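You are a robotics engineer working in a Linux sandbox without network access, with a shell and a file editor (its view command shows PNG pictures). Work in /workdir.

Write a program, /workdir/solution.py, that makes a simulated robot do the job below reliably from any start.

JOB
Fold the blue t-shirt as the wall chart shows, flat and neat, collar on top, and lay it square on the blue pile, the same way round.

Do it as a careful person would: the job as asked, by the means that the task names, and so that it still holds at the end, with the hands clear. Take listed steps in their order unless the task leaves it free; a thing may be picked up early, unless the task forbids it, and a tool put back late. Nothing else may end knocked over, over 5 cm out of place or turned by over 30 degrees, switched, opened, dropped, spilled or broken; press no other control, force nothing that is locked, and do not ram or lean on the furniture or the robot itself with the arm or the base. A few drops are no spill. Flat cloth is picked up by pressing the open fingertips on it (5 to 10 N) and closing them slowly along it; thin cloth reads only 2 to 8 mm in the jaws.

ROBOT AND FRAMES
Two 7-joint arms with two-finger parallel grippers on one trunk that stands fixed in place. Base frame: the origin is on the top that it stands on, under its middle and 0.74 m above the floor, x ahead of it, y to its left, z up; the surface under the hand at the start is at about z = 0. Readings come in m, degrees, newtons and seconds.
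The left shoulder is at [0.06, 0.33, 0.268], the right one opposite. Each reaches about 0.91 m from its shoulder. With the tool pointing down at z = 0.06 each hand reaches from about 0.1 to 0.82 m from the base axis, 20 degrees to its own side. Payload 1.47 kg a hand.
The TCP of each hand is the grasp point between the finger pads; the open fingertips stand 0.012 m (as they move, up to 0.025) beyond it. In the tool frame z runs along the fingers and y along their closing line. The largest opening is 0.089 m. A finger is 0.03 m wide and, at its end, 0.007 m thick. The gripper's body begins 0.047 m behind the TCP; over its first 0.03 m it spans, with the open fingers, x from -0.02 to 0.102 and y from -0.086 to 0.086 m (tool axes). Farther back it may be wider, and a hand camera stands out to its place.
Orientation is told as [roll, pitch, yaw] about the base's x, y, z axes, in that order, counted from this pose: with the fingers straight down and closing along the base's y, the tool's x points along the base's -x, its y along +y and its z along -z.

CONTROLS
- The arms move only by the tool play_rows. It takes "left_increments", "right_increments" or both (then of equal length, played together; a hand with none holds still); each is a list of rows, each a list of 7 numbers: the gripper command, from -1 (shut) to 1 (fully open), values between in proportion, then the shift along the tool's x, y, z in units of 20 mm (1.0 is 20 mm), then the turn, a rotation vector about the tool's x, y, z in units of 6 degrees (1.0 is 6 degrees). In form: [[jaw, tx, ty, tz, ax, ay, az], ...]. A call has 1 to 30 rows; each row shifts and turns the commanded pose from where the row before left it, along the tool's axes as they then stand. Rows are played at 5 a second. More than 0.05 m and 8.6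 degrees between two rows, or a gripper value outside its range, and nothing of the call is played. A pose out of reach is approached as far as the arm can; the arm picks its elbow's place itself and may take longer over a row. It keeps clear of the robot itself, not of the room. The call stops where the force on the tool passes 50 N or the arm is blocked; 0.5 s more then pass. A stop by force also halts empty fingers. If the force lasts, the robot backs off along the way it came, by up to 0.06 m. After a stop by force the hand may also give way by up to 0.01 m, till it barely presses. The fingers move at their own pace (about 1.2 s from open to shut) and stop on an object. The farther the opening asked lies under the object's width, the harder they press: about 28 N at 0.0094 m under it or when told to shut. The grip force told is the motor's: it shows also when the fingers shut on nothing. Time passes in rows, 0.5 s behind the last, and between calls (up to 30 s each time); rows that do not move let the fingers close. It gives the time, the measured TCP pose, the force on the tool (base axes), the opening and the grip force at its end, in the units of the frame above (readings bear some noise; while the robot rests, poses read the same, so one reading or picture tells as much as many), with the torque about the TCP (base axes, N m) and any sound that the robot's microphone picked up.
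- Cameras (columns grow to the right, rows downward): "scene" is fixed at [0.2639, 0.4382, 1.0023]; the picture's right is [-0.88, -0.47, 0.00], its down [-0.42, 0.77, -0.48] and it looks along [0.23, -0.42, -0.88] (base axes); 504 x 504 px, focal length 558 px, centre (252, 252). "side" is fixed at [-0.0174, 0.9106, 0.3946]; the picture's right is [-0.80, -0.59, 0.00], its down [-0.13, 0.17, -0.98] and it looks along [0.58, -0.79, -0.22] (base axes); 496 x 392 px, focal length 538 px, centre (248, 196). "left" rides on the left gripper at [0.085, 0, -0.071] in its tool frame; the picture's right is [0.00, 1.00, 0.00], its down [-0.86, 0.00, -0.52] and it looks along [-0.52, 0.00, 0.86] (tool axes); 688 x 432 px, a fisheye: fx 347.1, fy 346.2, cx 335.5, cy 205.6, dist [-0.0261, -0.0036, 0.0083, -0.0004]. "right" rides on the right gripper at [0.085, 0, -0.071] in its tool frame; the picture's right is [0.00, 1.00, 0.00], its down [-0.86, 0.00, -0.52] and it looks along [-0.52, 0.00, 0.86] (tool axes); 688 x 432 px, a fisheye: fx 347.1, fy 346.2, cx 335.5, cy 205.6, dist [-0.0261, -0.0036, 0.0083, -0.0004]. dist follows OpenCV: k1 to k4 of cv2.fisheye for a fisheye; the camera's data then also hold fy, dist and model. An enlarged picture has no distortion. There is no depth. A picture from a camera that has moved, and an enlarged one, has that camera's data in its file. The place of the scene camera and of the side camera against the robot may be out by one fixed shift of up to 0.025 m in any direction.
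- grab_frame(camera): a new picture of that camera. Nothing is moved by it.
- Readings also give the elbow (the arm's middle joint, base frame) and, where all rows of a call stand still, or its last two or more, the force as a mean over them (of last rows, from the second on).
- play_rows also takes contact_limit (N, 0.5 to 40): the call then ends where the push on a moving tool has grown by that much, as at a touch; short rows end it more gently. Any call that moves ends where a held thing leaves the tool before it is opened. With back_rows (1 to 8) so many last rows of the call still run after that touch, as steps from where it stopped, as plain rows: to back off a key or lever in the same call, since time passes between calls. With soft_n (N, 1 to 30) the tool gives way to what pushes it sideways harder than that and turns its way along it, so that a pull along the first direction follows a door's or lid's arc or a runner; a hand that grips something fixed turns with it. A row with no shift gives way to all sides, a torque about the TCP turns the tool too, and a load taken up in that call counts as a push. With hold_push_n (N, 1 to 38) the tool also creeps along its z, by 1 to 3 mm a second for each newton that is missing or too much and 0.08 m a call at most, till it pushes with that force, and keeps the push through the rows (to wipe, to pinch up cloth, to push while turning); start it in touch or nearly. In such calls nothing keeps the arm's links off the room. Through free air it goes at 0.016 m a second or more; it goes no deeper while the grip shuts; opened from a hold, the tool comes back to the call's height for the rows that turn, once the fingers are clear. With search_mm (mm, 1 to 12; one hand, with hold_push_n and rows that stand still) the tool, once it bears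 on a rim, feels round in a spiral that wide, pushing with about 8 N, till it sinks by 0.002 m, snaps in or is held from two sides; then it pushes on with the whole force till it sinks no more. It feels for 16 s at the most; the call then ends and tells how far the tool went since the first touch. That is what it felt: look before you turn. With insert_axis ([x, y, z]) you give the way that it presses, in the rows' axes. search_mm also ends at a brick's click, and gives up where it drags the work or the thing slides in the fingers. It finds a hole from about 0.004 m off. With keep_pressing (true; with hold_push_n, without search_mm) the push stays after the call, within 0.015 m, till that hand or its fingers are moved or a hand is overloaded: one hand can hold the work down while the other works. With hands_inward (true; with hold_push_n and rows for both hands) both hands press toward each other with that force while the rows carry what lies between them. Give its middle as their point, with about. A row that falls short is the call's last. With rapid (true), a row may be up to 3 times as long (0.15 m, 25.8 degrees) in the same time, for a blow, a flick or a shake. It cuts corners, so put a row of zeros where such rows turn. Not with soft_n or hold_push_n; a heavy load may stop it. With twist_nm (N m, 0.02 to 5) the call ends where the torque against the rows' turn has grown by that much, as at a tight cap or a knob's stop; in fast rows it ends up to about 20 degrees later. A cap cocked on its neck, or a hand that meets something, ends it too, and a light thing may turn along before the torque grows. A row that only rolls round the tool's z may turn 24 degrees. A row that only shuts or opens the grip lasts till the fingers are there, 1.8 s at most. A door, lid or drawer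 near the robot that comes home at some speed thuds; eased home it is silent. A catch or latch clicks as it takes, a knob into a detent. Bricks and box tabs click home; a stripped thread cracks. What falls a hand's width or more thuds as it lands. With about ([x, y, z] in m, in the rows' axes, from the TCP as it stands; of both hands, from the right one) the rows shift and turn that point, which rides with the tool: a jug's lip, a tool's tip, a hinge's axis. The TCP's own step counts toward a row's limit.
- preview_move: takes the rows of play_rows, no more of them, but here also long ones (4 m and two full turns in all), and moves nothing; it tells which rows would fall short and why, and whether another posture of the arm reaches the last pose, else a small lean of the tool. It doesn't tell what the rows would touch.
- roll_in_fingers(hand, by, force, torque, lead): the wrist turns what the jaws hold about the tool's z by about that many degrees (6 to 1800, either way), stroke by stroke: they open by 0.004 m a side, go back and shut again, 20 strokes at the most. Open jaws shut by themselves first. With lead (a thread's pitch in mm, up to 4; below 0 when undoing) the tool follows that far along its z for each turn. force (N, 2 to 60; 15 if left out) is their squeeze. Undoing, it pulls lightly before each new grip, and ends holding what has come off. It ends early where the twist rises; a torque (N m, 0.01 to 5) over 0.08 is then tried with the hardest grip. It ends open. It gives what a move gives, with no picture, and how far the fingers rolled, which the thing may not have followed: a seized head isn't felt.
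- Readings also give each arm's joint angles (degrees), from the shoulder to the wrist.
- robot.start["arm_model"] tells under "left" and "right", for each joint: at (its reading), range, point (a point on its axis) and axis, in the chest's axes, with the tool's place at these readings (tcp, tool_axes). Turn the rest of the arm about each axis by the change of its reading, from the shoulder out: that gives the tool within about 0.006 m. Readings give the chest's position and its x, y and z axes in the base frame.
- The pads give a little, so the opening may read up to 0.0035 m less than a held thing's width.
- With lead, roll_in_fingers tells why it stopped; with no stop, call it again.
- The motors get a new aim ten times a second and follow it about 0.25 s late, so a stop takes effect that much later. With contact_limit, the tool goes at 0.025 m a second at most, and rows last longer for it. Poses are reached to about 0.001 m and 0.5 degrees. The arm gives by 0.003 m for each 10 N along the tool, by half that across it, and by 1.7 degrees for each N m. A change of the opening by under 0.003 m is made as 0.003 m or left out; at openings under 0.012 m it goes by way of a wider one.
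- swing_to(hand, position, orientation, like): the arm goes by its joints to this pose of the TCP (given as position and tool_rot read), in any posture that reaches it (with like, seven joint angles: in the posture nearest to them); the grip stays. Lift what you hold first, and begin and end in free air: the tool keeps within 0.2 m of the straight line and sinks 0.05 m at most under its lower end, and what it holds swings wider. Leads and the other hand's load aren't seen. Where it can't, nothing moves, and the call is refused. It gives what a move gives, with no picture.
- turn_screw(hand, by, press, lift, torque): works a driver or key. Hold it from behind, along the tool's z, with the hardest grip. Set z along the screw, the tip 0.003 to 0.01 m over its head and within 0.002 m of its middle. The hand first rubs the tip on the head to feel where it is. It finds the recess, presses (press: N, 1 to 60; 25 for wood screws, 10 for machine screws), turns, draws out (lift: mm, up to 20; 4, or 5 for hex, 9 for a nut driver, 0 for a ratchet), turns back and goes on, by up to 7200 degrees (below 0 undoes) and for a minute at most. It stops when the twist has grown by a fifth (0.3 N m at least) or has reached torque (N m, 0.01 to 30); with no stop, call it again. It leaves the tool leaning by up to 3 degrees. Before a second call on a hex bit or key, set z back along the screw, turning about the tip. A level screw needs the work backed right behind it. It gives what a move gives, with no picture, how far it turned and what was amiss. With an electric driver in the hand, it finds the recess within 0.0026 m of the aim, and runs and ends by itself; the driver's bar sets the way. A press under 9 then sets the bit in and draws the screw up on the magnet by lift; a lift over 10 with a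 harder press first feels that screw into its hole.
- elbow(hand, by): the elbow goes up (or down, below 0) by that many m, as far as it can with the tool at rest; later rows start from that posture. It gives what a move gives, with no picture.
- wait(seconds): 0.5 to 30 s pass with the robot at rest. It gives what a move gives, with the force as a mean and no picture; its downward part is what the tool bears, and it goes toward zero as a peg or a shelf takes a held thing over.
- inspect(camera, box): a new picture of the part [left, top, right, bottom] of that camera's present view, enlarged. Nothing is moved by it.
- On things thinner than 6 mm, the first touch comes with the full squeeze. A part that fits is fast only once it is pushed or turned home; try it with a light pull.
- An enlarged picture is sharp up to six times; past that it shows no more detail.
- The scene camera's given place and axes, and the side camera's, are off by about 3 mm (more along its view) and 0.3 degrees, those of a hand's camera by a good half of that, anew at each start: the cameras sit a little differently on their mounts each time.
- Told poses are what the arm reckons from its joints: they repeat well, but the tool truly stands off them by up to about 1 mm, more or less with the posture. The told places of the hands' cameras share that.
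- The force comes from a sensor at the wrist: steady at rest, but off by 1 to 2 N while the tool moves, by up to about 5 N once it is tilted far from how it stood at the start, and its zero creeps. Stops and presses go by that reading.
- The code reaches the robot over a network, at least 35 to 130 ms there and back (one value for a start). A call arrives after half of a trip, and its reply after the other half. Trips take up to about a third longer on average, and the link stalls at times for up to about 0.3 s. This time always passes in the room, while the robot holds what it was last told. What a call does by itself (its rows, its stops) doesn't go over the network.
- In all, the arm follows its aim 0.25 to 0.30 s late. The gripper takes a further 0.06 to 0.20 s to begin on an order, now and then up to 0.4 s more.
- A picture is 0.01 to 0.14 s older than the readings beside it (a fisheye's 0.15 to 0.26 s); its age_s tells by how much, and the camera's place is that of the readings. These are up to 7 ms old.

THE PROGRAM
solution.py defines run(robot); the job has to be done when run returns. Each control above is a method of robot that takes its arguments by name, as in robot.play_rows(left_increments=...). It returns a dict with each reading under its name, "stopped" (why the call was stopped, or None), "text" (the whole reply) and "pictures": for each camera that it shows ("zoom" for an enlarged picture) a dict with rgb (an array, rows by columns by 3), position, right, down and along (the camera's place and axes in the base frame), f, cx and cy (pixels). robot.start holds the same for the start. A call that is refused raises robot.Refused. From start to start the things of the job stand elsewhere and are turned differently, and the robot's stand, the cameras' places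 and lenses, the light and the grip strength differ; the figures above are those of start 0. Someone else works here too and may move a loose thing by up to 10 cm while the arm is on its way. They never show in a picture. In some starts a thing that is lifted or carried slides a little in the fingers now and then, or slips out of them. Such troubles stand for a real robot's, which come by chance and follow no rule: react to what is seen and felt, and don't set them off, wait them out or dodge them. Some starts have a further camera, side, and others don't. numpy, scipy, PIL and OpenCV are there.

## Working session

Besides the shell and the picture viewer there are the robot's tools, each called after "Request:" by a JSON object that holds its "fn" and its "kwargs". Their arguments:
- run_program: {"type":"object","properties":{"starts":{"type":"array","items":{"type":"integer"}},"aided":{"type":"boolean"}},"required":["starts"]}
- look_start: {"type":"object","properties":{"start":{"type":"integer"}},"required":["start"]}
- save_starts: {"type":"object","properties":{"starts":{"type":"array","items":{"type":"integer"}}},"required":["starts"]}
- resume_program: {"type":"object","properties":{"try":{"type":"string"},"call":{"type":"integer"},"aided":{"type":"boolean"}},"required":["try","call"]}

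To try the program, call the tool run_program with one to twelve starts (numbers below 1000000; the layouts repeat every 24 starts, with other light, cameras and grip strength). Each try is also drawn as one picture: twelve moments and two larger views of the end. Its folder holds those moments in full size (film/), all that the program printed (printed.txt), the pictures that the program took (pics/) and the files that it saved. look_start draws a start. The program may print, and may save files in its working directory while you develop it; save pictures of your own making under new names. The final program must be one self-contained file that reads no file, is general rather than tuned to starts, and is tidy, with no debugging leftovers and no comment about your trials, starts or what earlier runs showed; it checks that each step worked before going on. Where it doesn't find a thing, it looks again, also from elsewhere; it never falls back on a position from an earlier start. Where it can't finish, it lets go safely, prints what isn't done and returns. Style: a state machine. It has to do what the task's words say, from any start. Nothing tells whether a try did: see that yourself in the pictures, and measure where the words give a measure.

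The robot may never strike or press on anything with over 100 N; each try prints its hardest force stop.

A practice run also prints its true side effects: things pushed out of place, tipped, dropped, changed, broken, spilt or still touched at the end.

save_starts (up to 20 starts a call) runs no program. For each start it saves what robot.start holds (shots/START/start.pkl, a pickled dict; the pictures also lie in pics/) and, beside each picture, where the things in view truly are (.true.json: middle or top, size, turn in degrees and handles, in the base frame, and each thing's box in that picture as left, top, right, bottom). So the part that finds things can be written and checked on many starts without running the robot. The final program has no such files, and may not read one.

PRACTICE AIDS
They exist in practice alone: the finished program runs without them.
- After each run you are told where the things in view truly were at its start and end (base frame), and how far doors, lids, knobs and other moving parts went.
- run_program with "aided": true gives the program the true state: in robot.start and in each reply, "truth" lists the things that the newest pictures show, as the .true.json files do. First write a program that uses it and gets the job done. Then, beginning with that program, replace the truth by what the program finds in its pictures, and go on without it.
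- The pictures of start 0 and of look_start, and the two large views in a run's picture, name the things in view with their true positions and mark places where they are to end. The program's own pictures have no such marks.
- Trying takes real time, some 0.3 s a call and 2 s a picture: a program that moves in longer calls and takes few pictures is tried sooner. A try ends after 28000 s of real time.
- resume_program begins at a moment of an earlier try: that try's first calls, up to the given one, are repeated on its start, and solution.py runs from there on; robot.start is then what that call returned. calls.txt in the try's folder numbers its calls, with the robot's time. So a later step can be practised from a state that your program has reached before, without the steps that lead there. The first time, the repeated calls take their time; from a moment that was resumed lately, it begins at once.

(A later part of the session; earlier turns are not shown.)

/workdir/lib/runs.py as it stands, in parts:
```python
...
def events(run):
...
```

```bash
cd /workdir; cat z.py lib/runs.py; python3 - <<'EOF'
from lib.runs import *
for s in (62,53,54):
    print(s,[(i,e.get('act',e) if isinstance(e,dict) else str(e)[:40]) for i,e in enumerate(events(f'018_start{s}'))][:3])
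EOF
```

```text
from lib.runs import *
# z.py RUN out s:i ...  close-ups at native resolution
ims=[]; S=float(os.environ.get('S',0.3)); Z=float(os.environ.get('Z',0.005)); N=int(os.environ.get('N',480))
for a in sys.argv[3:]:
    w=a.split(':'); run=f'{sys.argv[1]}_start{w[0]}'; E=events(run); e=E[int(w[1])]; T=e['T']
    onp=e['lines'][0][0]=='E'
    c=e['pile'][:2] if onp else (T[0][:,:2].mean(0)+T[1][:2]*0.4)/1.4; th=e['pile'][2] if onp else 0; z=0.055 if onp else Z
    g=np.moveaxis(np.mgrid[S:-S:N*1j,S:-S:N*1j],0,-1); P=np.dstack([placed(g,[*c,th]),np.full((N,N),z)])
    im=np.zeros((N,N,3),np.float32); best=np.zeros((N,N))
    for f in e['pair']:
        cam=load(f); uv=project(cam,P).astype(np.float32); room=np.minimum(uv[...,1]-2,FINGER_ROW-uv[...,1])
        t=cv2.remap(cam['rgb'],uv[...,0],uv[...,1],cv2.INTER_CUBIC); im[room>best]=t[room>best]; best=np.maximum(best,room)
    o=np.ascontiguousarray(np.clip(bright(im,0.55)*1.25,0,255).astype(np.uint8)[...,::-1])
    px=lambda p:tuple(np.rint((S-local(p[:2],[*c,th]))/(2*S)*N).astype(int)[::-1].tolist())
    if T:
        for p,col in zip([*T[0],T[1]],[(0,0,255)]*2+[(0,255,0)]*2+[(0,255,255)]): cv2.circle(o,px(p),2,col,-1)
    if onp: cv2.polylines(o,[np.array([px(p) for p in placed(rectangle([.229,.189]),e['pile'])])],True,(255,255,255),1)
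    cv2.putText(o,f'{a} top {T[3] if T else ""}',(3,14),0,0.5,(0,0,255),1); ims.append(o)
mont(ims,f'v/{sys.argv[2]}.png',int(os.environ.get('C',4)),N)
from lib.dev import *
def pics(run):
    fs=sorted(f for f in glob.glob(f'/workdir/runs/{run}/pics/*.json') if not os.path.basename(f).startswith('000') and 'true' not in f)
    fs.sort(key=lambda f:int(os.path.basename(f).split('_')[0]))
    return [(int(os.path.basename(f).split('_')[0])-k-1,f) for k,f in enumerate(fs)]
def nums(l): return [np.array(x.replace(',',' ').split(),float) for x in re.findall(r'\[([-\d\. ,e]*)\]',l)]
def events(run):
    P=pics(run); out=[]; n=0; k=0
    for l in open(f'/workdir/runs/{run}/log.txt'):
        if l[0]=='#': n=int(l.split()[0][1:]); k+=l.split()[3].endswith('/pictures')
        if l.startswith(('LOOK','END')):
            m=re.search(r'(\[\[.*\]\]) (\[.*\]) (\S+) (\S+)',l) if l[0]=='L' else None
            T=(np.array(ast.literal_eval(m[1])),np.array(ast.literal_eval(m[2])),float(m[3]),float(m[4])) if m else None
            if l[0]=='E':
                t=[t for t in ast.literal_eval(l[4:]) if t['name']=='blue t-shirt']
                if t: t=t[0]; T=(np.array(t['own_corners']),np.array(t['neck']),t['lies_open'],t['top_z'])
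            out.append(dict(n=n,pair=[f for c,f in P[k-2:k]],T=T,lines=[l],calls=[],pile=nums(l)[0] if l[0]=='L' else out[-1]['pile']))
        elif out: out[-1]['calls' if l[0]=='#' else 'lines'].append(l); 
    return out
def tile(run,i,e,k=0.8,box=(0.05,0.78,-0.3,0.55)):
    v=View([load(f) for f in e['pair']]); T=e['T']
    marks=[(T[0][0],(0,0,255)),(T[0][1],(0,0,255)),(T[0][2],(0,255,0)),(T[0][3],(0,255,0)),(T[1],(0,255,255))] if T else []
    marks=[(p[:2],c) for p,c in marks]; a=[]; sc=''
    for l in e['lines']:
        w=l.split()
        if w[0]=='JUDGE': sc=w[1][:4]
        if w[0] in('RELAY','FOLD'): a.append(' '.join(w[1:2]) if w[0]=='RELAY' else 'F'+w[1])
        elif w[0] in('STRING','DRAW','TURN','SHIFT','LOST','MISSED','MISHAP'): a.append(w[0][:4])
    for l in e['calls']:
        if '/take' in l or ' take ' in l:
            for m in re.finditer(r'\| [lr] \[([^\]]*)\] \[[^\]]*\] F\[[^\]]*\] w([\d\.]+)',l):
                p=np.array(m[1].split(),float)
                if float(m[2])<20 and p[2]<0.08: marks.append((p[:2],(255,255,255)))
    return show(bright(v.rgb),box=box,k=k,marks=marks,text=f'{run[9:]} i{i} #{e["n"]} {sc}\n'+' '.join(a))
62 [(0, {'n': 18, 'pair': ['/workdir/runs/018_start62/pics/019_left.json', '/workdir/runs/018_start62/pics/021_left.json'], 'T': (array([[0.47 , 0.166, 0.001],
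       [0.454, 0.14 , 0.002],
       [0.513, 0.089, 0.001],
       [0.39 , 0.14 , 0.006]]), array([0.557, 0.158, 0.012]), 0.24, 0.062), 'lines': ['LOOK 18 pile [  0.315  -0.233 -10.466] area 0.0347 [[0.47, 0.166, 0.001], [0.454, 0.14, 0.002], [0.513, 0.089, 0.001], [0.39, 0.14, 0.006]] [0.557, 0.158, 0.012] 0.24 0.062\n', 'JUDGE unknown [] 0.238\n', 'STRING left [0.521 0.24 ] [  0.44   0.39 -90.  ] 0.041\n'], 'calls': ['#20 [213s t=49.8] take/spin  | l [0.27 0.24 0.38] [-68   0   0] F[-0.7, 0.0, 0.3] w88.8 | r [ 0.299 -0.24   0.379] [-20   0   0] F[-0.2, 0.1, 0.1] w88.8\n', '#21 [236s t=52.6] transfer/take  | l [0.522 0.243 0.028] [-54   0   0] F[-0.5, -0.6, 0.4] w39.6 | r [ 0.299 -0.24   0.379] [-20   0   0] F[-0.2, 0.2, 0.1] w88.8\n', '#22 [259s t=53.5] transfer/take  | l [0.521 0.239 0.005] [-55   0   0] F[-0.4, 0.1, 1.4] w39.6 | r [ 0.299 -0.24   0.379] [-20   0   0] F[-0.2, 0.2, 0.0] w88.8\n', '#23 [310s t=55.7] transfer/take  | l [0.507 0.228 0.004] [-55   0   0] F[0.8, 0.8, 5.7] w1.5 | r [ 0.299 -0.24   0.379] [-20   0   0] F[-0.2, 0.2, 0.0] w88.8\n', '#24 [388s t=60.1] transfer/carry  | l [ 0.439 -0.142  0.521] [-93  17 -22] F[0.2, -0.1, -0.7] w1.5 | r [ 0.299 -0.24   0.379] [-20   0   0] F[-0.2, 0.1, 0.0] w88.8\n', '#25 [469s t=64.9] transfer/carry  | l [0.443 0.393 0.013] [-34   0   0] F[0.2, -0.5, 0.4] w1.5 | r [ 0.299 -0.24   0.379] [-20   0   0] F[-0.3, 0.1, 0.0] w88.8\n', '#26 [488s t=66.1] transfer/let_go  | l [0.443 0.393 0.013] [-34   0   0] F[0.1, -0.3, 0.3] w23.7 | r [ 0.299 -0.24   0.379] [-20   0   0] F[-0.2, 0.2, 0.1] w88.8\n', '#27 [504s t=67.3] transfer/let_go  | l [0.442 0.392 0.098] [-34   0   0] F[-0.1, -0.2, 0.0] w23.7 | r [ 0.299 -0.24   0.379] [-20   0   0] F[-0.3, 0.3, 0.1] w88.8\n', '#28 [507s t=69.7] pictures/rest  | l [0.27  0.239 0.38 ]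 [-66   0   0] F[-0.8, 0.0, -0.1] w88.5 | r [ 0.299 -0.24   0.379] [-20   0   0] F[-0.2, 0.2, 0.1] w88.8\n', '#29 [509s t=70.9] rest/spin  | l [0.271 0.238 0.379] [0 0 0] F[-0.5, -0.5, -0.4] w88.5 | r [ 0.299 -0.24   0.379] [0 0 0] F[-0.2, 0.1, 0.0] w88.8\n', '#30 [511s t=72.7] look/pictures  | l [0.427 0.189 0.433] [-1 36  0] F[-0.4, 0.0, 0.0] w88.5 | r [ 0.299 -0.24   0.379] [0 0 0] F[-0.1, 0.1, 0.1] w88.8\n', '#32 [515s t=74.3] look/pictures  | l [0.37  0.19  0.453] [0 8 0] F[-0.6, 0.1, 0.8] w88.5 | r [ 0.299 -0.24   0.379] [0 0 0] F[-0.3, 0.1, 0.0] w88.8\n', '#34 [519s t=75.7] pictures/rest  | l [0.27  0.239 0.379] [4 0 0] F[-0.1, -0.1, 0.2] w88.5 | r [ 0.299 -0.24   0.379] [0 0 0] F[-0.4, 0.2, -0.1] w88.8\n'], 'pile': array([  0.315,  -0.233, -10.466])}), (1, {'n': 34, 'pair': ['/workdir/runs/018_start62/pics/039_left.json', '/workdir/runs/018_start62/pics/041_left.json'], 'T': (array([[0.449, 0.152, 0.002],
       [0.51 , 0.079, 0.011],
       [0.408, 0.106, 0.015],
       [0.387, 0.278, 0.001]]), array([0.545, 0.245, 0.002]), 0.32, 0.05), 'lines': ['LOOK 34 pile [  0.316  -0.235 -10.796] area 0.0465 [[0.449, 0.152, 0.002], [0.51, 0.079, 0.011], [0.408, 0.106, 0.015], [0.387, 0.278, 0.001]] [0.545, 0.245, 0.002] 0.32 0.05\n', 'JUDGE unknown [] 0.343\n', 'STRING left [0.522 0.08 ] [  0.4    0.39 -90.  ] 0.041\n'], 'calls': ['#36 [524s t=78.4] take/spin  | l [0.27 0.24 0.38] [-154    0    0] F[0.3, -0.4, 0.0] w88.5 | r [ 0.299 -0.24   0.379] [0 0 0] F[-0.3, 0.2, -0.1] w88.8\n', '#37 [535s t=82.0] transfer/take  | l [0.522 0.082 0.026] [-158    0    0] F[-0.2, -0.4, 0.1] w39.9 | r [ 0.299 -0.24   0.379] [0 0 0] F[-0.3, 0.0, -0.1] w88.8\n', '#38 [551s t=83.7] transfer/take  | l [0.522 0.08  0.005] [-158    0    0] F[-0.2, -0.3, -0.1] w39.9 | r [ 0.299 -0.24   0.379] [0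 0 0] F[-0.2, 0.2, -0.1] w88.8\n', '#39 [582s t=85.9] transfer/take  | l [0.516 0.098 0.002] [-159    0    0] F[0.0, -1.6, 5.5] w2.7 | r [ 0.299 -0.24   0.379] [0 0 0] F[-0.3, 0.2, -0.1] w88.8\n', '#40 [661s t=90.9] transfer/carry  | l [ 0.4  -0.14  0.52] [-186   14  -19] F[0.0, -0.4, -0.7] w2.7 | r [ 0.299 -0.24   0.379] [0 0 0] F[-0.3, 0.1, -0.1] w88.8\n', '#41 [732s t=95.7] transfer/carry  | l [0.399 0.39  0.012] [-122    0    0] F[0.0, -0.4, 0.2] w2.7 | r [ 0.299 -0.24   0.379] [0 0 0] F[-0.3, 0.2, -0.2] w88.8\n', '#42 [748s t=96.8] transfer/let_go  | l [0.399 0.389 0.012] [-122    0    0] F[-0.1, -0.4, 0.0] w24.0 | r [ 0.299 -0.24   0.379] [0 0 0] F[-0.1, 0.2, -0.2] w88.8\n', '#43 [759s t=98.0] transfer/let_go  | l [0.399 0.389 0.096] [-122    0    0] F[0.0, -0.6, -0.4] w24.0 | r [ 0.299 -0.24   0.379] [0 0 0] F[-0.4, 0.2, -0.2] w88.8\n', '#44 [762s t=100.2] pictures/rest  | l [0.271 0.239 0.381] [-155    0    0] F[0.1, -0.4, -0.5] w88.5 | r [ 0.299 -0.24   0.379] [0 0 0] F[-0.3, 0.2, -0.2] w88.8\n', '#45 [765s t=102.2] rest/spin  | l [0.271 0.239 0.38 ] [0 0 0] F[-0.3, -0.7, 0.3] w88.5 | r [ 0.299 -0.24   0.379] [0 0 0] F[-0.2, 0.2, -0.2] w88.8\n', '#46 [768s t=104.0] look/pictures  | l [0.388 0.19  0.433] [ 0 36  0] F[-0.2, 0.0, -0.4] w88.5 | r [ 0.299 -0.24   0.379] [0 0 0] F[-0.3, 0.2, -0.2] w88.8\n', '#48 [772s t=105.7] look/pictures  | l [0.33  0.19  0.453] [0 8 0] F[0.0, -0.2, 0.2] w88.5 | r [ 0.299 -0.24   0.379] [0 0 0] F[-0.2, 0.2, -0.1] w88.8\n', '#50 [775s t=107.0] pictures/rest  | l [0.269 0.24  0.38 ] [8 0 0] F[-0.3, 0.1, -0.1] w88.5 | r [ 0.299 -0.24   0.379] [0 0 0] F[-0.3, 0.2, -0.1] w88.8\n'], 'pile': array([  0.316,  -0.235, -10.796])}), (2, {'n': 50, 'pair': ['/workdir/runs/018_start62/pics/060_left.json', '/workdir/runs/018_start62/pics/062_left.json'],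 'T': (array([[ 0.304,  0.172,  0.038],
       [ 0.392,  0.398,  0.019],
       [ 0.383,  0.115,  0.001],
       [ 0.374, -0.086,  0.006]]), array([0.528, 0.059, 0.002]), 0.5, 0.047), 'lines': ['LOOK 50 pile [  0.315  -0.234 -11.254] area 0.0707 [[0.304, 0.172, 0.038], [0.392, 0.398, 0.019], [0.383, 0.115, 0.001], [0.374, -0.086, 0.006]] [0.528, 0.059, 0.002] 0.5 0.047\n', 'JUDGE 0.27 [  0.33    0.324 -48.326] down False 0 parts [0.27 0.   0.61 0.03] hems [-0.015  0.107] [ 0.072 -0.16 ] sleeves [0.22 0.01] [ 0.32  -0.244]\n', '   option side 0 1 False 0.093 -0.105 [  0.34   0.33 -90.  ]\n', '   option side 0 -1 False 0.093 -0.092 [  0.6    0.13 200.  ]\n', '   option hem 0 1 False 0.117 -0.18 [  0.22   0.21 -20.  ]\n', '   option hem 0 -1 False 0.117 -0.194 [  0.56   0.27 210.  ]\n', 'RELAY side [0.283 0.165] [ 0.376 -0.059] [  0.6    0.13 200.  ] -0.092 expect (array([  0.416,   0.329, -89.052]), np.True_) turns [[-67.0, 0.0, 0.0], [-70.0, 0.0, 0.0]] [[-67.0, 0.0, 0.0], [-70.0, 0.0, 0.0]]\n', 'POSTURE right [-100.8, 51.7, 151.6, 120.4, -23.3, 106.1, 133.5]\n'], 'calls': ['#52 [784s t=110.8] take/spin  | l [0.27 0.24 0.38] [-51   0   0] F[-0.3, -0.5, 0.4] w88.5 | r [ 0.299 -0.239  0.38 ] [-89   0   0] F[-0.3, 0.0, -0.1] w88.8\n', '#53 [792s t=113.4] transfer/take  | l [0.264 0.158 0.026] [-67   0   0] F[-0.1, 0.0, 0.3] w39.6 | r [ 0.356 -0.067  0.026] [-67   0   0] F[-0.1, 0.1, 0.0] w40.5\n', '#54 [807s t=114.3] transfer/take  | l [0.265 0.157 0.005] [-67   0   0] F[-0.8, 0.3, 4.2] w39.9 | r [ 0.358 -0.066  0.003] [-68   0   0] F[-0.3, 0.2, 0.3] w40.5\n', '#55 [853s t=116.5] transfer/take  | l [0.284 0.164 0.004] [-67   0   0] F[-2.3, -0.5, 7.4] w3.9 | r [ 0.378 -0.058  0.002] [-68   0   0] F[-2.2, -1.1, 7.7] w3.9\n', '#56 [927s t=120.9] transfer/carry  | l [0.086 0.071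 0.46 ] [-70   0   0] F[-0.3, -0.4, -0.1] w2.4 | r [ 0.169 -0.158  0.459] [-70  -1  -1] F[0.0, 0.1, -0.4] w2.1\n', '#57 [1003s t=125.4] transfer/carry  | l [0.56  0.246 0.014] [-70   0   0] F[-0.8, -0.6, 0.6] w2.4 | r [0.642 0.013 0.012] [-70   0   0] F[-0.5, 0.2, -0.1] w2.1\n', '#58 [1023s t=126.7] transfer/let_go  | l [0.571 0.249 0.014] [-70   0   0] F[-0.4, -0.1, 0.4] w23.7 | r [0.653 0.017 0.012] [-70   0   0] F[-0.1, 0.2, 0.1] w24.0\n', '#59 [1036s t=128.1] transfer/let_go  | l [0.578 0.252 0.101] [-70   0   0] F[0.1, 0.2, -0.6] w23.7 | r [0.66  0.019 0.099] [-70   0   0] F[0.0, 0.0, -0.3] w24.0\n', '#60 [1041s t=131.3] pictures/rest  | l [0.27  0.241 0.38 ] [-84   0   0] F[0.0, -0.5, -0.1] w88.8 | r [ 0.3  -0.24  0.38] [-80   0   0] F[-0.3, 0.2, 0.1] w88.8\n', '#61 [1047s t=135.6] rest/untangle  | l [0.27 0.24 0.38] [-84   0   0] F[0.0, -0.5, -0.1] w88.8 | r [ 0.3  -0.24  0.38] [0 0 0] F[-0.4, 0.0, -0.1] w88.8\n', '#62 [1051s t=136.9] rest/spin  | l [0.27  0.241 0.379] [0 0 0] F[-0.6, -0.2, 0.1] w88.8 | r [ 0.3  -0.24  0.38] [0 0 0] F[-0.3, 0.0, -0.1] w88.8\n', '#63 [1054s t=139.1] look/pictures  | l [0.399 0.061 0.433] [ 0 36  0] F[-0.4, -0.1, -0.8] w88.8 | r [ 0.3  -0.24  0.38] [0 0 0] F[-0.3, -0.1, 0.0] w88.8\n', '#65 [1058s t=140.7] look/pictures  | l [0.342 0.062 0.452] [0 8 0] F[-0.4, 0.0, 0.1] w88.8 | r [ 0.3  -0.24  0.38] [0 0 0] F[-0.3, -0.1, -0.1] w88.8\n', '#67 [1062s t=142.4] pictures/rest  | l [0.27  0.241 0.38 ] [25  0  0] F[-0.4, -0.1, 0.3] w88.8 | r [ 0.3  -0.24  0.38] [0 0 0] F[-0.2, 0.0, 0.0] w88.8\n', '#68 [1063s t=143.4] rest/spin  | l [0.27  0.241 0.38 ] [0 0 0] F[-0.3, -0.3, -0.2] w88.8 | r [ 0.3  -0.24  0.38] [0 0 0] F[-0.2, 0.0, 0.0] w88.8\n'], 'pile': array([  0.315,  -0.234, -11.254])})]
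53 [(0, {'n': 17, 'pair': ['/workdir/runs/018_start53/pics/017_left.json', '/workdir/runs/018_start53/pics/019_left.json'], 'T': (array([[ 0.423,  0.075,  0.001],
       [ 0.402,  0.054,  0.002],
       [ 0.448, -0.009,  0.001],
       [ 0.34 ,  0.068,  0.006]]), array([0.506, 0.048, 0.012]), 0.24, 0.062), 'lines': ['LOOK 17 pile [ 0.368 -0.219 12.851] area 0.0349 [[0.423, 0.075, 0.001], [0.402, 0.054, 0.002], [0.448, -0.009, 0.001], [0.34, 0.068, 0.006]] [0.506, 0.048, 0.012] 0.24 0.062\n', 'JUDGE unknown [] 0.239\n', 'STRING left [0.309 0.024] [  0.4    0.43 -90.  ] 0.041\n', 'MISSED left\n'], 'calls': ['#19 [191s t=43.5] take/spin  | l [0.27 0.24 0.38] [-43   0   0] F[0.1, -0.1, -0.1] w88.7 | r [ 0.299 -0.24   0.38 ] [-20   0   0] F[0.1, 0.2, 0.2] w88.7\n', '#20 [203s t=46.1] transfer/take  | l [0.309 0.023 0.028] [-70   0   0] F[-0.1, -0.4, -0.3] w40.0 | r [ 0.299 -0.24   0.38 ] [-20   0   0] F[0.1, 0.1, 0.1] w88.7\n', '#21 [231s t=47.2] transfer/take  | l [0.31  0.024 0.007] [-71   0   0] F[-0.8, 0.1, 4.2] w40.0 | r [ 0.299 -0.24   0.38 ] [-20   0   0] F[0.0, 0.1, 0.2] w88.7\n', '#22 [280s t=49.4] transfer/take  | l [0.328 0.03  0.007] [-71   0   0] F[-0.9, -0.2, 6.2] w0.0 | r [ 0.299 -0.24   0.38 ] [-20   0   0] F[0.0, 0.2, 0.2] w88.7\n', '#23 [307s t=51.0] transfer/take  | l [0.318 0.028 0.025] [-70   0   0] F[-0.4, -0.3, 0.1] w40.0 | r [ 0.299 -0.24   0.38 ] [-20   0   0] F[0.2, 0.2, 0.1] w88.7\n', '#24 [323s t=52.0] transfer/take  | l [0.318 0.025 0.008] [-71   0   0] F[-0.7, 1.3, 6.0] w40.3 | r [ 0.299 -0.24   0.38 ] [-20   0   0] F[0.0, 0.0, 0.1] w88.7\n', '#25 [375s t=54.2] transfer/take  | l [0.336 0.031 0.009] [-71   0   0] F[-2.0, -0.2, 6.9] w2.9 | r [ 0.299 -0.24   0.38 ] [-20   0   0] F[0.1, 0.2, 0.2] w88.7\n', '#26 [448s t=58.5] transfer/carry  | l [ 0.402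 -0.102  0.52 ] [-74  12 -15] F[-0.1, -0.2, -0.9] w2.3 | r [ 0.299 -0.24   0.38 ] [-20   0   0] F[0.1, 0.2, 0.2] w88.7\n', '#27 [516s t=63.3] transfer/carry  | l [0.4   0.431 0.012] [-6  0  0] F[-0.6, -0.6, 0.0] w2.3 | r [ 0.299 -0.24   0.38 ] [-20   0   0] F[0.1, 0.1, 0.2] w88.7\n', '#28 [533s t=64.5] transfer/let_go  | l [0.4   0.431 0.012] [-6  0  0] F[-0.2, -0.4, 0.1] w23.6 | r [ 0.299 -0.24   0.38 ] [-20   0   0] F[0.1, 0.1, 0.1] w88.7\n', '#29 [542s t=65.7] transfer/let_go  | l [0.4   0.43  0.097] [-6  0  0] F[-0.3, -0.3, -0.1] w23.6 | r [ 0.299 -0.24   0.38 ] [-20   0   0] F[0.1, 0.2, 0.2] w88.7\n', '#30 [545s t=68.0] pictures/rest  | l [0.271 0.241 0.381] [-46   0   0] F[-0.7, -0.4, -0.4] w88.7 | r [ 0.299 -0.24   0.38 ] [-20   0   0] F[0.0, 0.1, 0.3] w88.7\n', '#31 [547s t=69.0] rest/spin  | l [0.271 0.241 0.38 ] [0 0 0] F[-0.2, -0.1, 0.1] w88.7 | r [ 0.3  -0.24  0.38] [0 0 0] F[-0.1, 0.2, 0.3] w88.7\n', '#32 [549s t=71.0] look/pictures  | l [0.387 0.229 0.433] [ 0 36  0] F[-0.2, 0.2, -0.2] w88.7 | r [ 0.299 -0.24   0.38 ] [0 0 0] F[0.1, 0.2, 0.2] w88.7\n', '#34 [554s t=72.7] look/pictures  | l [0.33  0.23  0.453] [0 8 0] F[-0.2, 0.0, 0.0] w88.7 | r [ 0.3  -0.24  0.38] [0 0 0] F[0.1, 0.2, 0.0] w88.7\n', '#36 [557s t=74.0] pictures/rest  | l [0.27  0.239 0.379] [0 0 0] F[-0.1, -0.2, 0.0] w88.7 | r [ 0.3  -0.24  0.38] [0 0 0] F[0.1, 0.2, 0.0] w88.7\n'], 'pile': array([ 0.368, -0.219, 12.851])}), (1, {'n': 36, 'pair': ['/workdir/runs/018_start53/pics/041_left.json', '/workdir/runs/018_start53/pics/043_left.json'], 'T': (array([[0.344, 0.339, 0.007],
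       [0.307, 0.255, 0.01 ],
       [0.441, 0.033, 0.044],
       [0.346, 0.079, 0.028]]), array([0.382, 0.01 , 0.006]), 0.42, 0.048), 'lines': ['LOOK 36 pile [ 0.37  -0.219 12.833] area 0.0608 [[0.344, 0.339, 0.007], [0.307, 0.255, 0.01], [0.441, 0.033, 0.044], [0.346, 0.079, 0.028]] [0.382, 0.01, 0.006] 0.42 0.048\n', 'JUDGE unknown [] 0.433\n', 'STRING left [0.511 0.033] [  0.36   0.43 -90.  ] 0.041\n', '   short 0.006 [array([ 58.,   5.,  -3.,  64.,   0.,  93., -92.])]\n'], 'calls': ['#38 [561s t=76.3] take/spin  | l [0.27  0.239 0.379] [-115    0    0] F[-0.5, -0.3, 0.1] w88.7 | r [ 0.299 -0.24   0.38 ] [0 0 0] F[0.1, 0.2, 0.2] w88.7\n', '#39 [572s t=79.3] transfer/take  | l [0.511 0.034 0.028] [-125    0    0] F[-0.1, -0.1, 0.3] w40.3 | r [ 0.299 -0.24   0.38 ] [0 0 0] F[0.3, 0.2, 0.1] w88.7\n', '#40 [585s t=80.3] transfer/take  | l [0.512 0.032 0.005] [-125    0    0] F[-0.2, -0.2, 0.9] w40.3 | r [ 0.299 -0.24   0.38 ] [0 0 0] F[0.1, 0.3, 0.2] w88.7\n', '#41 [616s t=82.5] transfer/take  | l [0.498 0.042 0.004] [-125    0    0] F[1.0, -1.1, 5.1] w3.2 | r [ 0.299 -0.24   0.38 ] [0 0 0] F[0.1, 0.1, 0.2] w88.7\n', '#42 [687s t=87.1] transfer/carry  | l [ 0.358 -0.101  0.515] [-147   10  -14] F[-0.4, -0.5, -0.8] w2.0 | r [ 0.299 -0.24   0.38 ] [0 0 0] F[0.2, 0.2, 0.0] w88.7\n', '#43 [767s t=91.9] transfer/carry  | l [0.357 0.43  0.012] [-73   0   0] F[-0.1, -1.0, -0.1] w2.0 | r [ 0.299 -0.24   0.38 ] [0 0 0] F[0.2, 0.2, 0.1] w88.7\n', '#44 [787s t=93.1] transfer/let_go  | l [0.357 0.43  0.012] [-73   0   0] F[-0.2, -0.5, -0.1] w23.9 | r [ 0.299 -0.24   0.38 ] [0 0 0] F[0.2, 0.1, 0.1] w88.7\n', '#45 [801s t=94.2] transfer/let_go  | l [0.357 0.43  0.097] [-73   0   0] F[-0.1, -0.3, -0.2] w23.9 | r [ 0.3  -0.24  0.38] [0 0 0] F[0.1, 0.3, 0.1] w88.7\n', '#46 [804s t=96.5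] pictures/rest  | l [0.271 0.24  0.381] [-115    0    0] F[-0.2, -0.7, -0.3] w88.7 | r [ 0.299 -0.24   0.38 ] [0 0 0] F[0.1, 0.1, 0.1] w88.7\n', '#47 [807s t=98.1] rest/spin  | l [0.272 0.24  0.38 ] [0 0 0] F[-0.1, -0.4, -0.2] w88.7 | r [ 0.3  -0.24  0.38] [0 0 0] F[0.4, 0.1, 0.0] w88.7\n', '#48 [810s t=99.8] look/pictures  | l [0.348 0.23  0.433] [ 0 36  0] F[0.0, 0.4, -0.2] w88.7 | r [ 0.299 -0.24   0.38 ] [0 0 0] F[0.0, 0.2, 0.2] w88.7\n', '#50 [815s t=101.5] look/pictures  | l [0.289 0.23  0.453] [0 8 0] F[0.2, -0.2, 0.2] w88.7 | r [ 0.3  -0.24  0.38] [0 0 0] F[0.2, 0.1, -0.1] w88.7\n', '#52 [818s t=102.6] pictures/rest  | l [0.269 0.24  0.381] [5 0 0] F[-0.4, -0.6, -0.1] w88.7 | r [ 0.299 -0.24   0.38 ] [0 0 0] F[0.1, 0.2, 0.1] w88.7\n'], 'pile': array([ 0.37 , -0.219, 12.833])}), (2, {'n': 52, 'pair': ['/workdir/runs/018_start53/pics/061_left.json', '/workdir/runs/018_start53/pics/063_left.json'], 'T': (array([[0.425, 0.034, 0.002],
       [0.315, 0.148, 0.002],
       [0.345, 0.374, 0.039],
       [0.387, 0.035, 0.018]]), array([0.432, 0.278, 0.008]), 0.37, 0.039), 'lines': ['LOOK 52 pile [ 0.37  -0.219 12.746] area 0.0536 [[0.425, 0.034, 0.002], [0.315, 0.148, 0.002], [0.345, 0.374, 0.039], [0.387, 0.035, 0.018]] [0.432, 0.278, 0.008] 0.37 0.039\n', 'JUDGE unknown [] 0.451\n', 'RELAY spread [0.438 0.017] [0.355 0.421] [0.22 0.11 0.  ] 0.039\n'], 'calls': ['#54 [823s t=105.0] take/spin  | l [0.269 0.239 0.38 ] [62  0  0] F[0.2, -0.1, -0.1] w88.7 | r [ 0.299 -0.239  0.379] [80  0  0] F[0.3, 0.4, -0.2] w88.7\n', '#55 [831s t=107.7] transfer/take  | l [0.361 0.421 0.025] [101   0   0] F[0.0, -0.6, -0.1] w40.3 | r [0.445 0.018 0.027] [102   0   0] F[0.3, 0.1, 0.3] w40.3\n', '#56 [848s t=108.7] transfer/take  | l [0.362 0.423 0.004] [101   0   0] F[-0.8, 0.0, 4.5] w40.3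 | r [0.442 0.018 0.004] [101   0   0] F[-0.1, -0.2, 1.6] w40.3\n', '#57 [904s t=111.1] transfer/take  | l [0.357 0.421 0.005] [102   0   0] F[-0.1, 0.5, 5.6] w5.2 | r [0.438 0.018 0.004] [101   0   0] F[-0.6, 0.2, 6.1] w4.9\n', '#58 [987s t=114.7] transfer/carry  | l [0.589 0.314 0.327] [90  0  0] F[-0.1, -0.5, -0.3] w4.9 | r [ 0.591 -0.096  0.327] [90  0  0] F[0.0, 0.1, -0.4] w4.3\n', '#59 [1052s t=118.3] transfer/carry  | l [0.219 0.315 0.013] [ 90 -20   1] F[-0.2, -0.4, 0.3] w4.9 | r [ 0.22  -0.093  0.012] [90  0  0] F[0.5, 0.4, 0.5] w4.3\n', '#60 [1075s t=119.7] transfer/let_go  | l [0.208 0.315 0.012] [ 90 -20   1] F[-0.5, -0.3, 0.3] w23.6 | r [ 0.208 -0.094  0.012] [90  0  0] F[0.2, -0.1, 0.2] w23.6\n', '#61 [1094s t=121.0] transfer/let_go  | l [0.212 0.314 0.098] [ 90 -20   2] F[-0.5, -0.3, -0.5] w23.6 | r [ 0.199 -0.093  0.1  ] [90  0  0] F[0.5, -0.5, 0.6] w23.6\n', '#62 [1099s t=123.2] pictures/rest  | l [0.271 0.24  0.38 ] [73  0  0] F[-0.1, -0.1, -0.1] w88.7 | r [ 0.3   -0.241  0.38 ] [51  0  0] F[0.1, -0.1, -0.1] w88.4\n', '#63 [1102s t=124.7] rest/spin  | l [0.272 0.241 0.38 ] [0 0 0] F[-0.2, -0.2, -0.1] w88.7 | r [ 0.3  -0.24  0.38] [0 0 0] F[0.0, 0.0, 0.2] w88.4\n', '#64 [1105s t=126.4] look/pictures  | l [0.407 0.11  0.433] [ 0 36  0] F[0.1, 0.0, -0.1] w88.7 | r [ 0.3  -0.24  0.38] [0 0 0] F[0.2, 0.0, 0.1] w88.4\n', '#66 [1109s t=128.1] look/pictures  | l [0.35  0.111 0.453] [0 8 0] F[-0.7, -0.2, -0.2] w88.7 | r [ 0.3  -0.24  0.38] [0 0 0] F[0.3, 0.2, 0.1] w88.4\n', '#68 [1112s t=129.7] pictures/rest  | l [0.268 0.24  0.38 ] [18  0  0] F[-0.3, -0.1, 0.3] w88.7 | r [ 0.3  -0.24  0.38] [0 0 0] F[0.1, 0.2, 0.0] w88.4\n'], 'pile': array([ 0.37 , -0.219, 12.746])})]
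54 [(0, {'n': 17, 'pair': ['/workdir/runs/018_start54/pics/018_left.json', '/workdir/runs/018_start54/pics/020_left.json'], 'T': (array([[0.442, 0.259, 0.001],
       [0.426, 0.234, 0.002],
       [0.485, 0.182, 0.001],
       [0.362, 0.234, 0.006]]), array([0.529, 0.251, 0.012]), 0.24, 0.062), 'lines': ['LOOK 17 pile [ 0.251 -0.056 -5.058] area 0.0349 [[0.442, 0.259, 0.001], [0.426, 0.234, 0.002], [0.485, 0.182, 0.001], [0.362, 0.234, 0.006]] [0.529, 0.251, 0.012] 0.24 0.062\n', 'JUDGE unknown [] 0.236\n', 'STRING left [0.493 0.333] [  0.46   0.49 -90.  ] 0.041\n'], 'calls': ['#19 [181s t=46.0] take/spin  | l [0.269 0.241 0.379] [-79   0   0] F[-0.1, -0.1, 0.2] w89.0 | r [ 0.3   -0.24   0.379] [-21   0   0] F[-0.2, 0.0, 0.0] w89.0\n', '#20 [194s t=48.8] transfer/take  | l [0.494 0.333 0.027] [-55   0   0] F[0.3, -0.2, 0.3] w40.0 | r [ 0.3   -0.24   0.379] [-21   0   0] F[-0.1, 0.2, -0.2] w89.0\n', '#21 [228s t=49.8] transfer/take  | l [0.493 0.333 0.006] [-55   0   0] F[-0.1, 0.0, 0.9] w40.0 | r [ 0.3   -0.24   0.379] [-21   0   0] F[-0.4, 0.0, 0.0] w89.0\n', '#22 [295s t=52.0] transfer/take  | l [0.479 0.322 0.004] [-55   0   0] F[1.0, 1.3, 6.0] w1.6 | r [ 0.3   -0.24   0.379] [-21   0   0] F[-0.3, 0.1, -0.1] w89.0\n', '#23 [374s t=56.4] transfer/carry  | l [ 0.461 -0.042  0.519] [-97  14 -13] F[-0.1, -0.3, -0.4] w1.6 | r [ 0.3   -0.24   0.379] [-21   0   0] F[-0.2, 0.1, -0.1] w89.0\n', '#24 [459s t=61.2] transfer/carry  | l [0.462 0.489 0.012] [-33   0   0] F[0.0, -0.2, 0.3] w1.6 | r [ 0.3   -0.24   0.379] [-21   0   0] F[-0.3, 0.1, 0.0] w89.0\n', '#25 [482s t=62.5] transfer/let_go  | l [0.462 0.489 0.012] [-33   0   0] F[0.0, 0.0, 0.2] w23.7 | r [ 0.3   -0.24   0.379] [-21   0   0] F[-0.3, 0.1, 0.0] w89.0\n', '#26 [500s t=63.7] transfer/let_go  | l [0.462 0.489 0.096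] [-32   0   0] F[-0.2, 0.0, 0.1] w23.7 | r [ 0.3   -0.24   0.379] [-21   0   0] F[-0.2, 0.1, -0.1] w89.0\n', '#27 [504s t=66.4] pictures/rest  | l [0.27  0.241 0.381] [-77   0   0] F[-0.2, -0.4, 0.0] w89.0 | r [ 0.3   -0.24   0.379] [-21   0   0] F[0.1, 0.2, 0.1] w89.0\n', '#28 [507s t=67.8] rest/spin  | l [0.27  0.24  0.381] [0 0 0] F[-0.1, 0.0, 0.1] w89.0 | r [ 0.3  -0.24  0.38] [0 0 0] F[-0.3, -0.1, -0.1] w89.0\n', '#29 [510s t=69.7] look/pictures  | l [0.448 0.289 0.433] [ 0 36  0] F[-0.3, -0.1, 0.0] w89.0 | r [ 0.3  -0.24  0.38] [0 0 0] F[-0.3, -0.2, -0.1] w89.0\n', '#31 [513s t=71.4] look/pictures  | l [0.389 0.289 0.453] [0 8 0] F[-0.2, -0.1, 0.2] w89.0 | r [ 0.3  -0.24  0.38] [0 0 0] F[-0.3, -0.2, -0.1] w89.0\n', '#33 [518s t=73.1] pictures/rest  | l [0.27  0.241 0.38 ] [-15   0   0] F[-0.2, 0.0, -0.1] w89.0 | r [ 0.3  -0.24  0.38] [0 0 0] F[-0.3, -0.3, -0.1] w89.0\n'], 'pile': array([ 0.251, -0.056, -5.058])}), (1, {'n': 33, 'pair': ['/workdir/runs/018_start54/pics/038_left.json', '/workdir/runs/018_start54/pics/040_left.json'], 'T': (array([[0.449, 0.283, 0.004],
       [0.498, 0.184, 0.007],
       [0.443, 0.201, 0.02 ],
       [0.404, 0.384, 0.001]]), array([0.497, 0.329, 0.002]), 0.3, 0.052), 'lines': ['LOOK 33 pile [ 0.253 -0.055 -5.098] area 0.0437 [[0.449, 0.283, 0.004], [0.498, 0.184, 0.007], [0.443, 0.201, 0.02], [0.404, 0.384, 0.001]] [0.497, 0.329, 0.002] 0.3 0.052\n', 'JUDGE unknown [] 0.325\n', 'STRING left [0.443 0.194] [  0.46   0.49 -90.  ] 0.041\n'], 'calls': ['#35 [526s t=76.1] transfer/take  | l [0.443 0.193 0.028] [-25   0   0] F[-0.4, 0.5, 0.1] w39.7 | r [ 0.3  -0.24  0.38] [0 0 0] F[-0.3, -0.3, 0.0] w89.0\n', '#36 [541s t=77.1] transfer/take  | l [0.444 0.193 0.006] [-25   0   0] F[-0.2, 0.1, 1.1] w39.7 | r [ 0.3  -0.24  0.38] [0 0 0] F[-0.4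, -0.3, 0.0] w89.0\n', '#37 [578s t=79.3] transfer/take  | l [0.453 0.211 0.004] [-25   0   0] F[-1.4, -1.4, 6.3] w2.9 | r [ 0.3  -0.24  0.38] [0 0 0] F[-0.4, -0.1, -0.1] w89.0\n', '#38 [648s t=84.3] transfer/carry  | l [ 0.458 -0.041  0.52 ] [-51  15 -14] F[-0.1, 0.2, -0.5] w2.9 | r [ 0.3  -0.24  0.38] [0 0 0] F[-0.4, -0.2, 0.1] w89.0\n', '#39 [717s t=89.1] transfer/carry  | l [0.461 0.493 0.014] [13  0  0] F[-0.1, -0.5, 0.5] w2.9 | r [ 0.3  -0.24  0.38] [0 0 0] F[-0.3, -0.1, 0.1] w89.0\n', '#40 [735s t=90.3] transfer/let_go  | l [0.461 0.493 0.016] [13  0  0] F[-0.1, -0.1, 0.3] w23.7 | r [ 0.3  -0.24  0.38] [0 0 0] F[-0.3, -0.3, -0.1] w89.0\n', '#41 [753s t=91.5] transfer/let_go  | l [0.461 0.492 0.101] [13  0  0] F[0.0, -0.1, 0.7] w23.7 | r [ 0.3  -0.24  0.38] [0 0 0] F[-0.3, -0.2, -0.1] w89.0\n', '#42 [761s t=94.2] pictures/rest  | l [0.271 0.24  0.38 ] [-32   0   0] F[-0.2, -0.2, -0.1] w88.3 | r [ 0.3  -0.24  0.38] [0 0 0] F[-0.3, 0.0, 0.2] w89.0\n', '#43 [762s t=95.2] rest/spin  | l [0.271 0.239 0.38 ] [0 0 0] F[-0.2, -0.1, 0.3] w88.3 | r [ 0.3  -0.24  0.38] [0 0 0] F[-0.2, -0.2, -0.1] w89.0\n', '#44 [765s t=97.0] look/pictures  | l [0.448 0.29  0.432] [ 0 36  0] F[0.0, 0.1, 0.2] w88.3 | r [ 0.3  -0.24  0.38] [0 0 0] F[-0.4, -0.2, 0.0] w89.0\n', '#46 [769s t=98.7] look/pictures  | l [0.389 0.29  0.452] [0 8 0] F[-0.2, 0.2, 0.2] w88.3 | r [ 0.3  -0.24  0.38] [0 0 0] F[-0.5, -0.2, 0.1] w89.0\n', '#48 [773s t=100.2] pictures/rest  | l [0.27  0.239 0.38 ] [-15   0   0] F[0.0, 0.0, 0.2] w88.3 | r [ 0.3  -0.24  0.38] [0 0 0] F[-0.2, -0.2, 0.0] w89.0\n'], 'pile': array([ 0.253, -0.055, -5.098])}), (2, {'n': 48, 'pair': ['/workdir/runs/018_start54/pics/058_left.json', '/workdir/runs/018_start54/pics/060_left.json'], 'T': (array([[ 0.446, -0.002,  0.002],
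       [ 0.394,  0.147,  0.03 ],
       [ 0.455,  0.491,  0.02 ],
       [ 0.472,  0.089,  0.001]]), array([0.544, 0.268, 0.009]), 0.45, 0.041), 'lines': ['LOOK 48 pile [ 0.253 -0.055 -5.545] area 0.0651 [[0.446, -0.002, 0.002], [0.394, 0.147, 0.03], [0.455, 0.491, 0.02], [0.472, 0.089, 0.001]] [0.544, 0.268, 0.009] 0.45 0.041\n', 'JUDGE unknown [(0.216000978430685, array([ 0.343,  0.117, 35.681]))] 0.502\n', 'RELAY spread [0.437 0.013] [0.461 0.476] [  0.6    0.25 180.  ] 0.039\n'], 'calls': ['#50 [778s t=102.4] take/spin  | l [0.27  0.239 0.381] [44  0  0] F[0.1, -0.2, 0.4] w88.3 | r [ 0.3  -0.24  0.38] [66  0  0] F[-0.5, 0.1, 0.2] w89.0\n', '#51 [788s t=105.4] transfer/take  | l [0.471 0.476 0.025] [87  0  0] F[0.2, 0.1, 0.1] w39.7 | r [0.437 0.012 0.025] [87  0  0] F[-0.4, 0.0, -0.4] w40.0\n', '#52 [804s t=106.4] transfer/take  | l [0.471 0.475 0.004] [87  0  0] F[-0.3, 0.1, 0.7] w39.7 | r [0.436 0.013 0.004] [87  0  0] F[-0.2, -0.1, 0.2] w40.0\n', '#53 [849s t=108.6] transfer/take  | l [0.464 0.477 0.003] [87  0  0] F[0.6, 0.1, 5.2] w5.8 | r [0.438 0.014 0.002] [87  0  0] F[-1.4, 0.2, 7.2] w4.8\n', '#54 [922s t=112.2] transfer/carry  | l [0.228 0.484 0.327] [90  0  0] F[-0.1, -0.4, -0.1] w5.1 | r [0.229 0.019 0.326] [90  0  0] F[-0.6, -0.3, -0.5] w4.5\n', '#55 [1005s t=116.6] transfer/carry  | l [0.6   0.481 0.013] [90  0  0] F[-0.2, 0.0, 0.0] w5.1 | r [0.599 0.02  0.011] [90  0  0] F[-0.6, 0.4, 0.0] w4.5\n', '#56 [1028s t=118.0] transfer/let_go  | l [0.612 0.48  0.013] [90  0  0] F[0.0, -0.1, 0.1] w24.0 | r [0.611 0.02  0.011] [90  0  0] F[-0.1, -0.2, -0.3] w24.3\n', '#57 [1048s t=119.4] transfer/let_go  | l [0.619 0.48  0.101] [90  0  0] F[0.0, 0.1, -0.1] w24.0 | r [0.619 0.02  0.099] [90  0  0] F[-0.3, 0.0, -0.2] w24.3\n', '#58 [1062s t=123.2] pictures/rest  | l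 [0.27  0.241 0.378] [52  0  0] F[-0.1, -0.1, 0.2] w88.3 | r [ 0.3   -0.242  0.379] [79  0  0] F[-0.4, 0.1, -0.2] w89.0\n', '#59 [1065s t=124.7] rest/spin  | l [0.269 0.241 0.379] [0 0 0] F[0.0, 0.0, 0.0] w88.3 | r [ 0.3   -0.241  0.379] [0 0 0] F[-0.2, 0.0, -0.1] w89.0\n', '#60 [1068s t=127.3] look/pictures  | l [0.387 0.249 0.433] [ 0 36  0] F[-0.2, 0.0, 0.1] w88.3 | r [ 0.3   -0.241  0.379] [0 0 0] F[-0.4, -0.2, -0.1] w89.0\n', '#62 [1072s t=129.1] look/pictures  | l [0.329 0.25  0.453] [0 8 0] F[0.0, 0.0, 0.3] w88.3 | r [ 0.3   -0.241  0.379] [0 0 0] F[-0.2, -0.2, 0.0] w89.0\n', '#64 [1075s t=130.4] pictures/rest  | l [0.27 0.24 0.38] [-4  0  0] F[-0.3, -0.2, 0.4] w88.3 | r [ 0.3   -0.241  0.379] [0 0 0] F[-0.4, -0.1, 0.1] w89.0\n'], 'pile': array([ 0.253, -0.055, -5.545])})]
```

```bash
cd /workdir; S=0.28 N=400 C=4 python3 z.py 018 a 62:5 62:6 62:7 62:9 62:10 62:11 62:12 62:16 62:17 62:18 53:7 53:9
```

```text
(no output)
```

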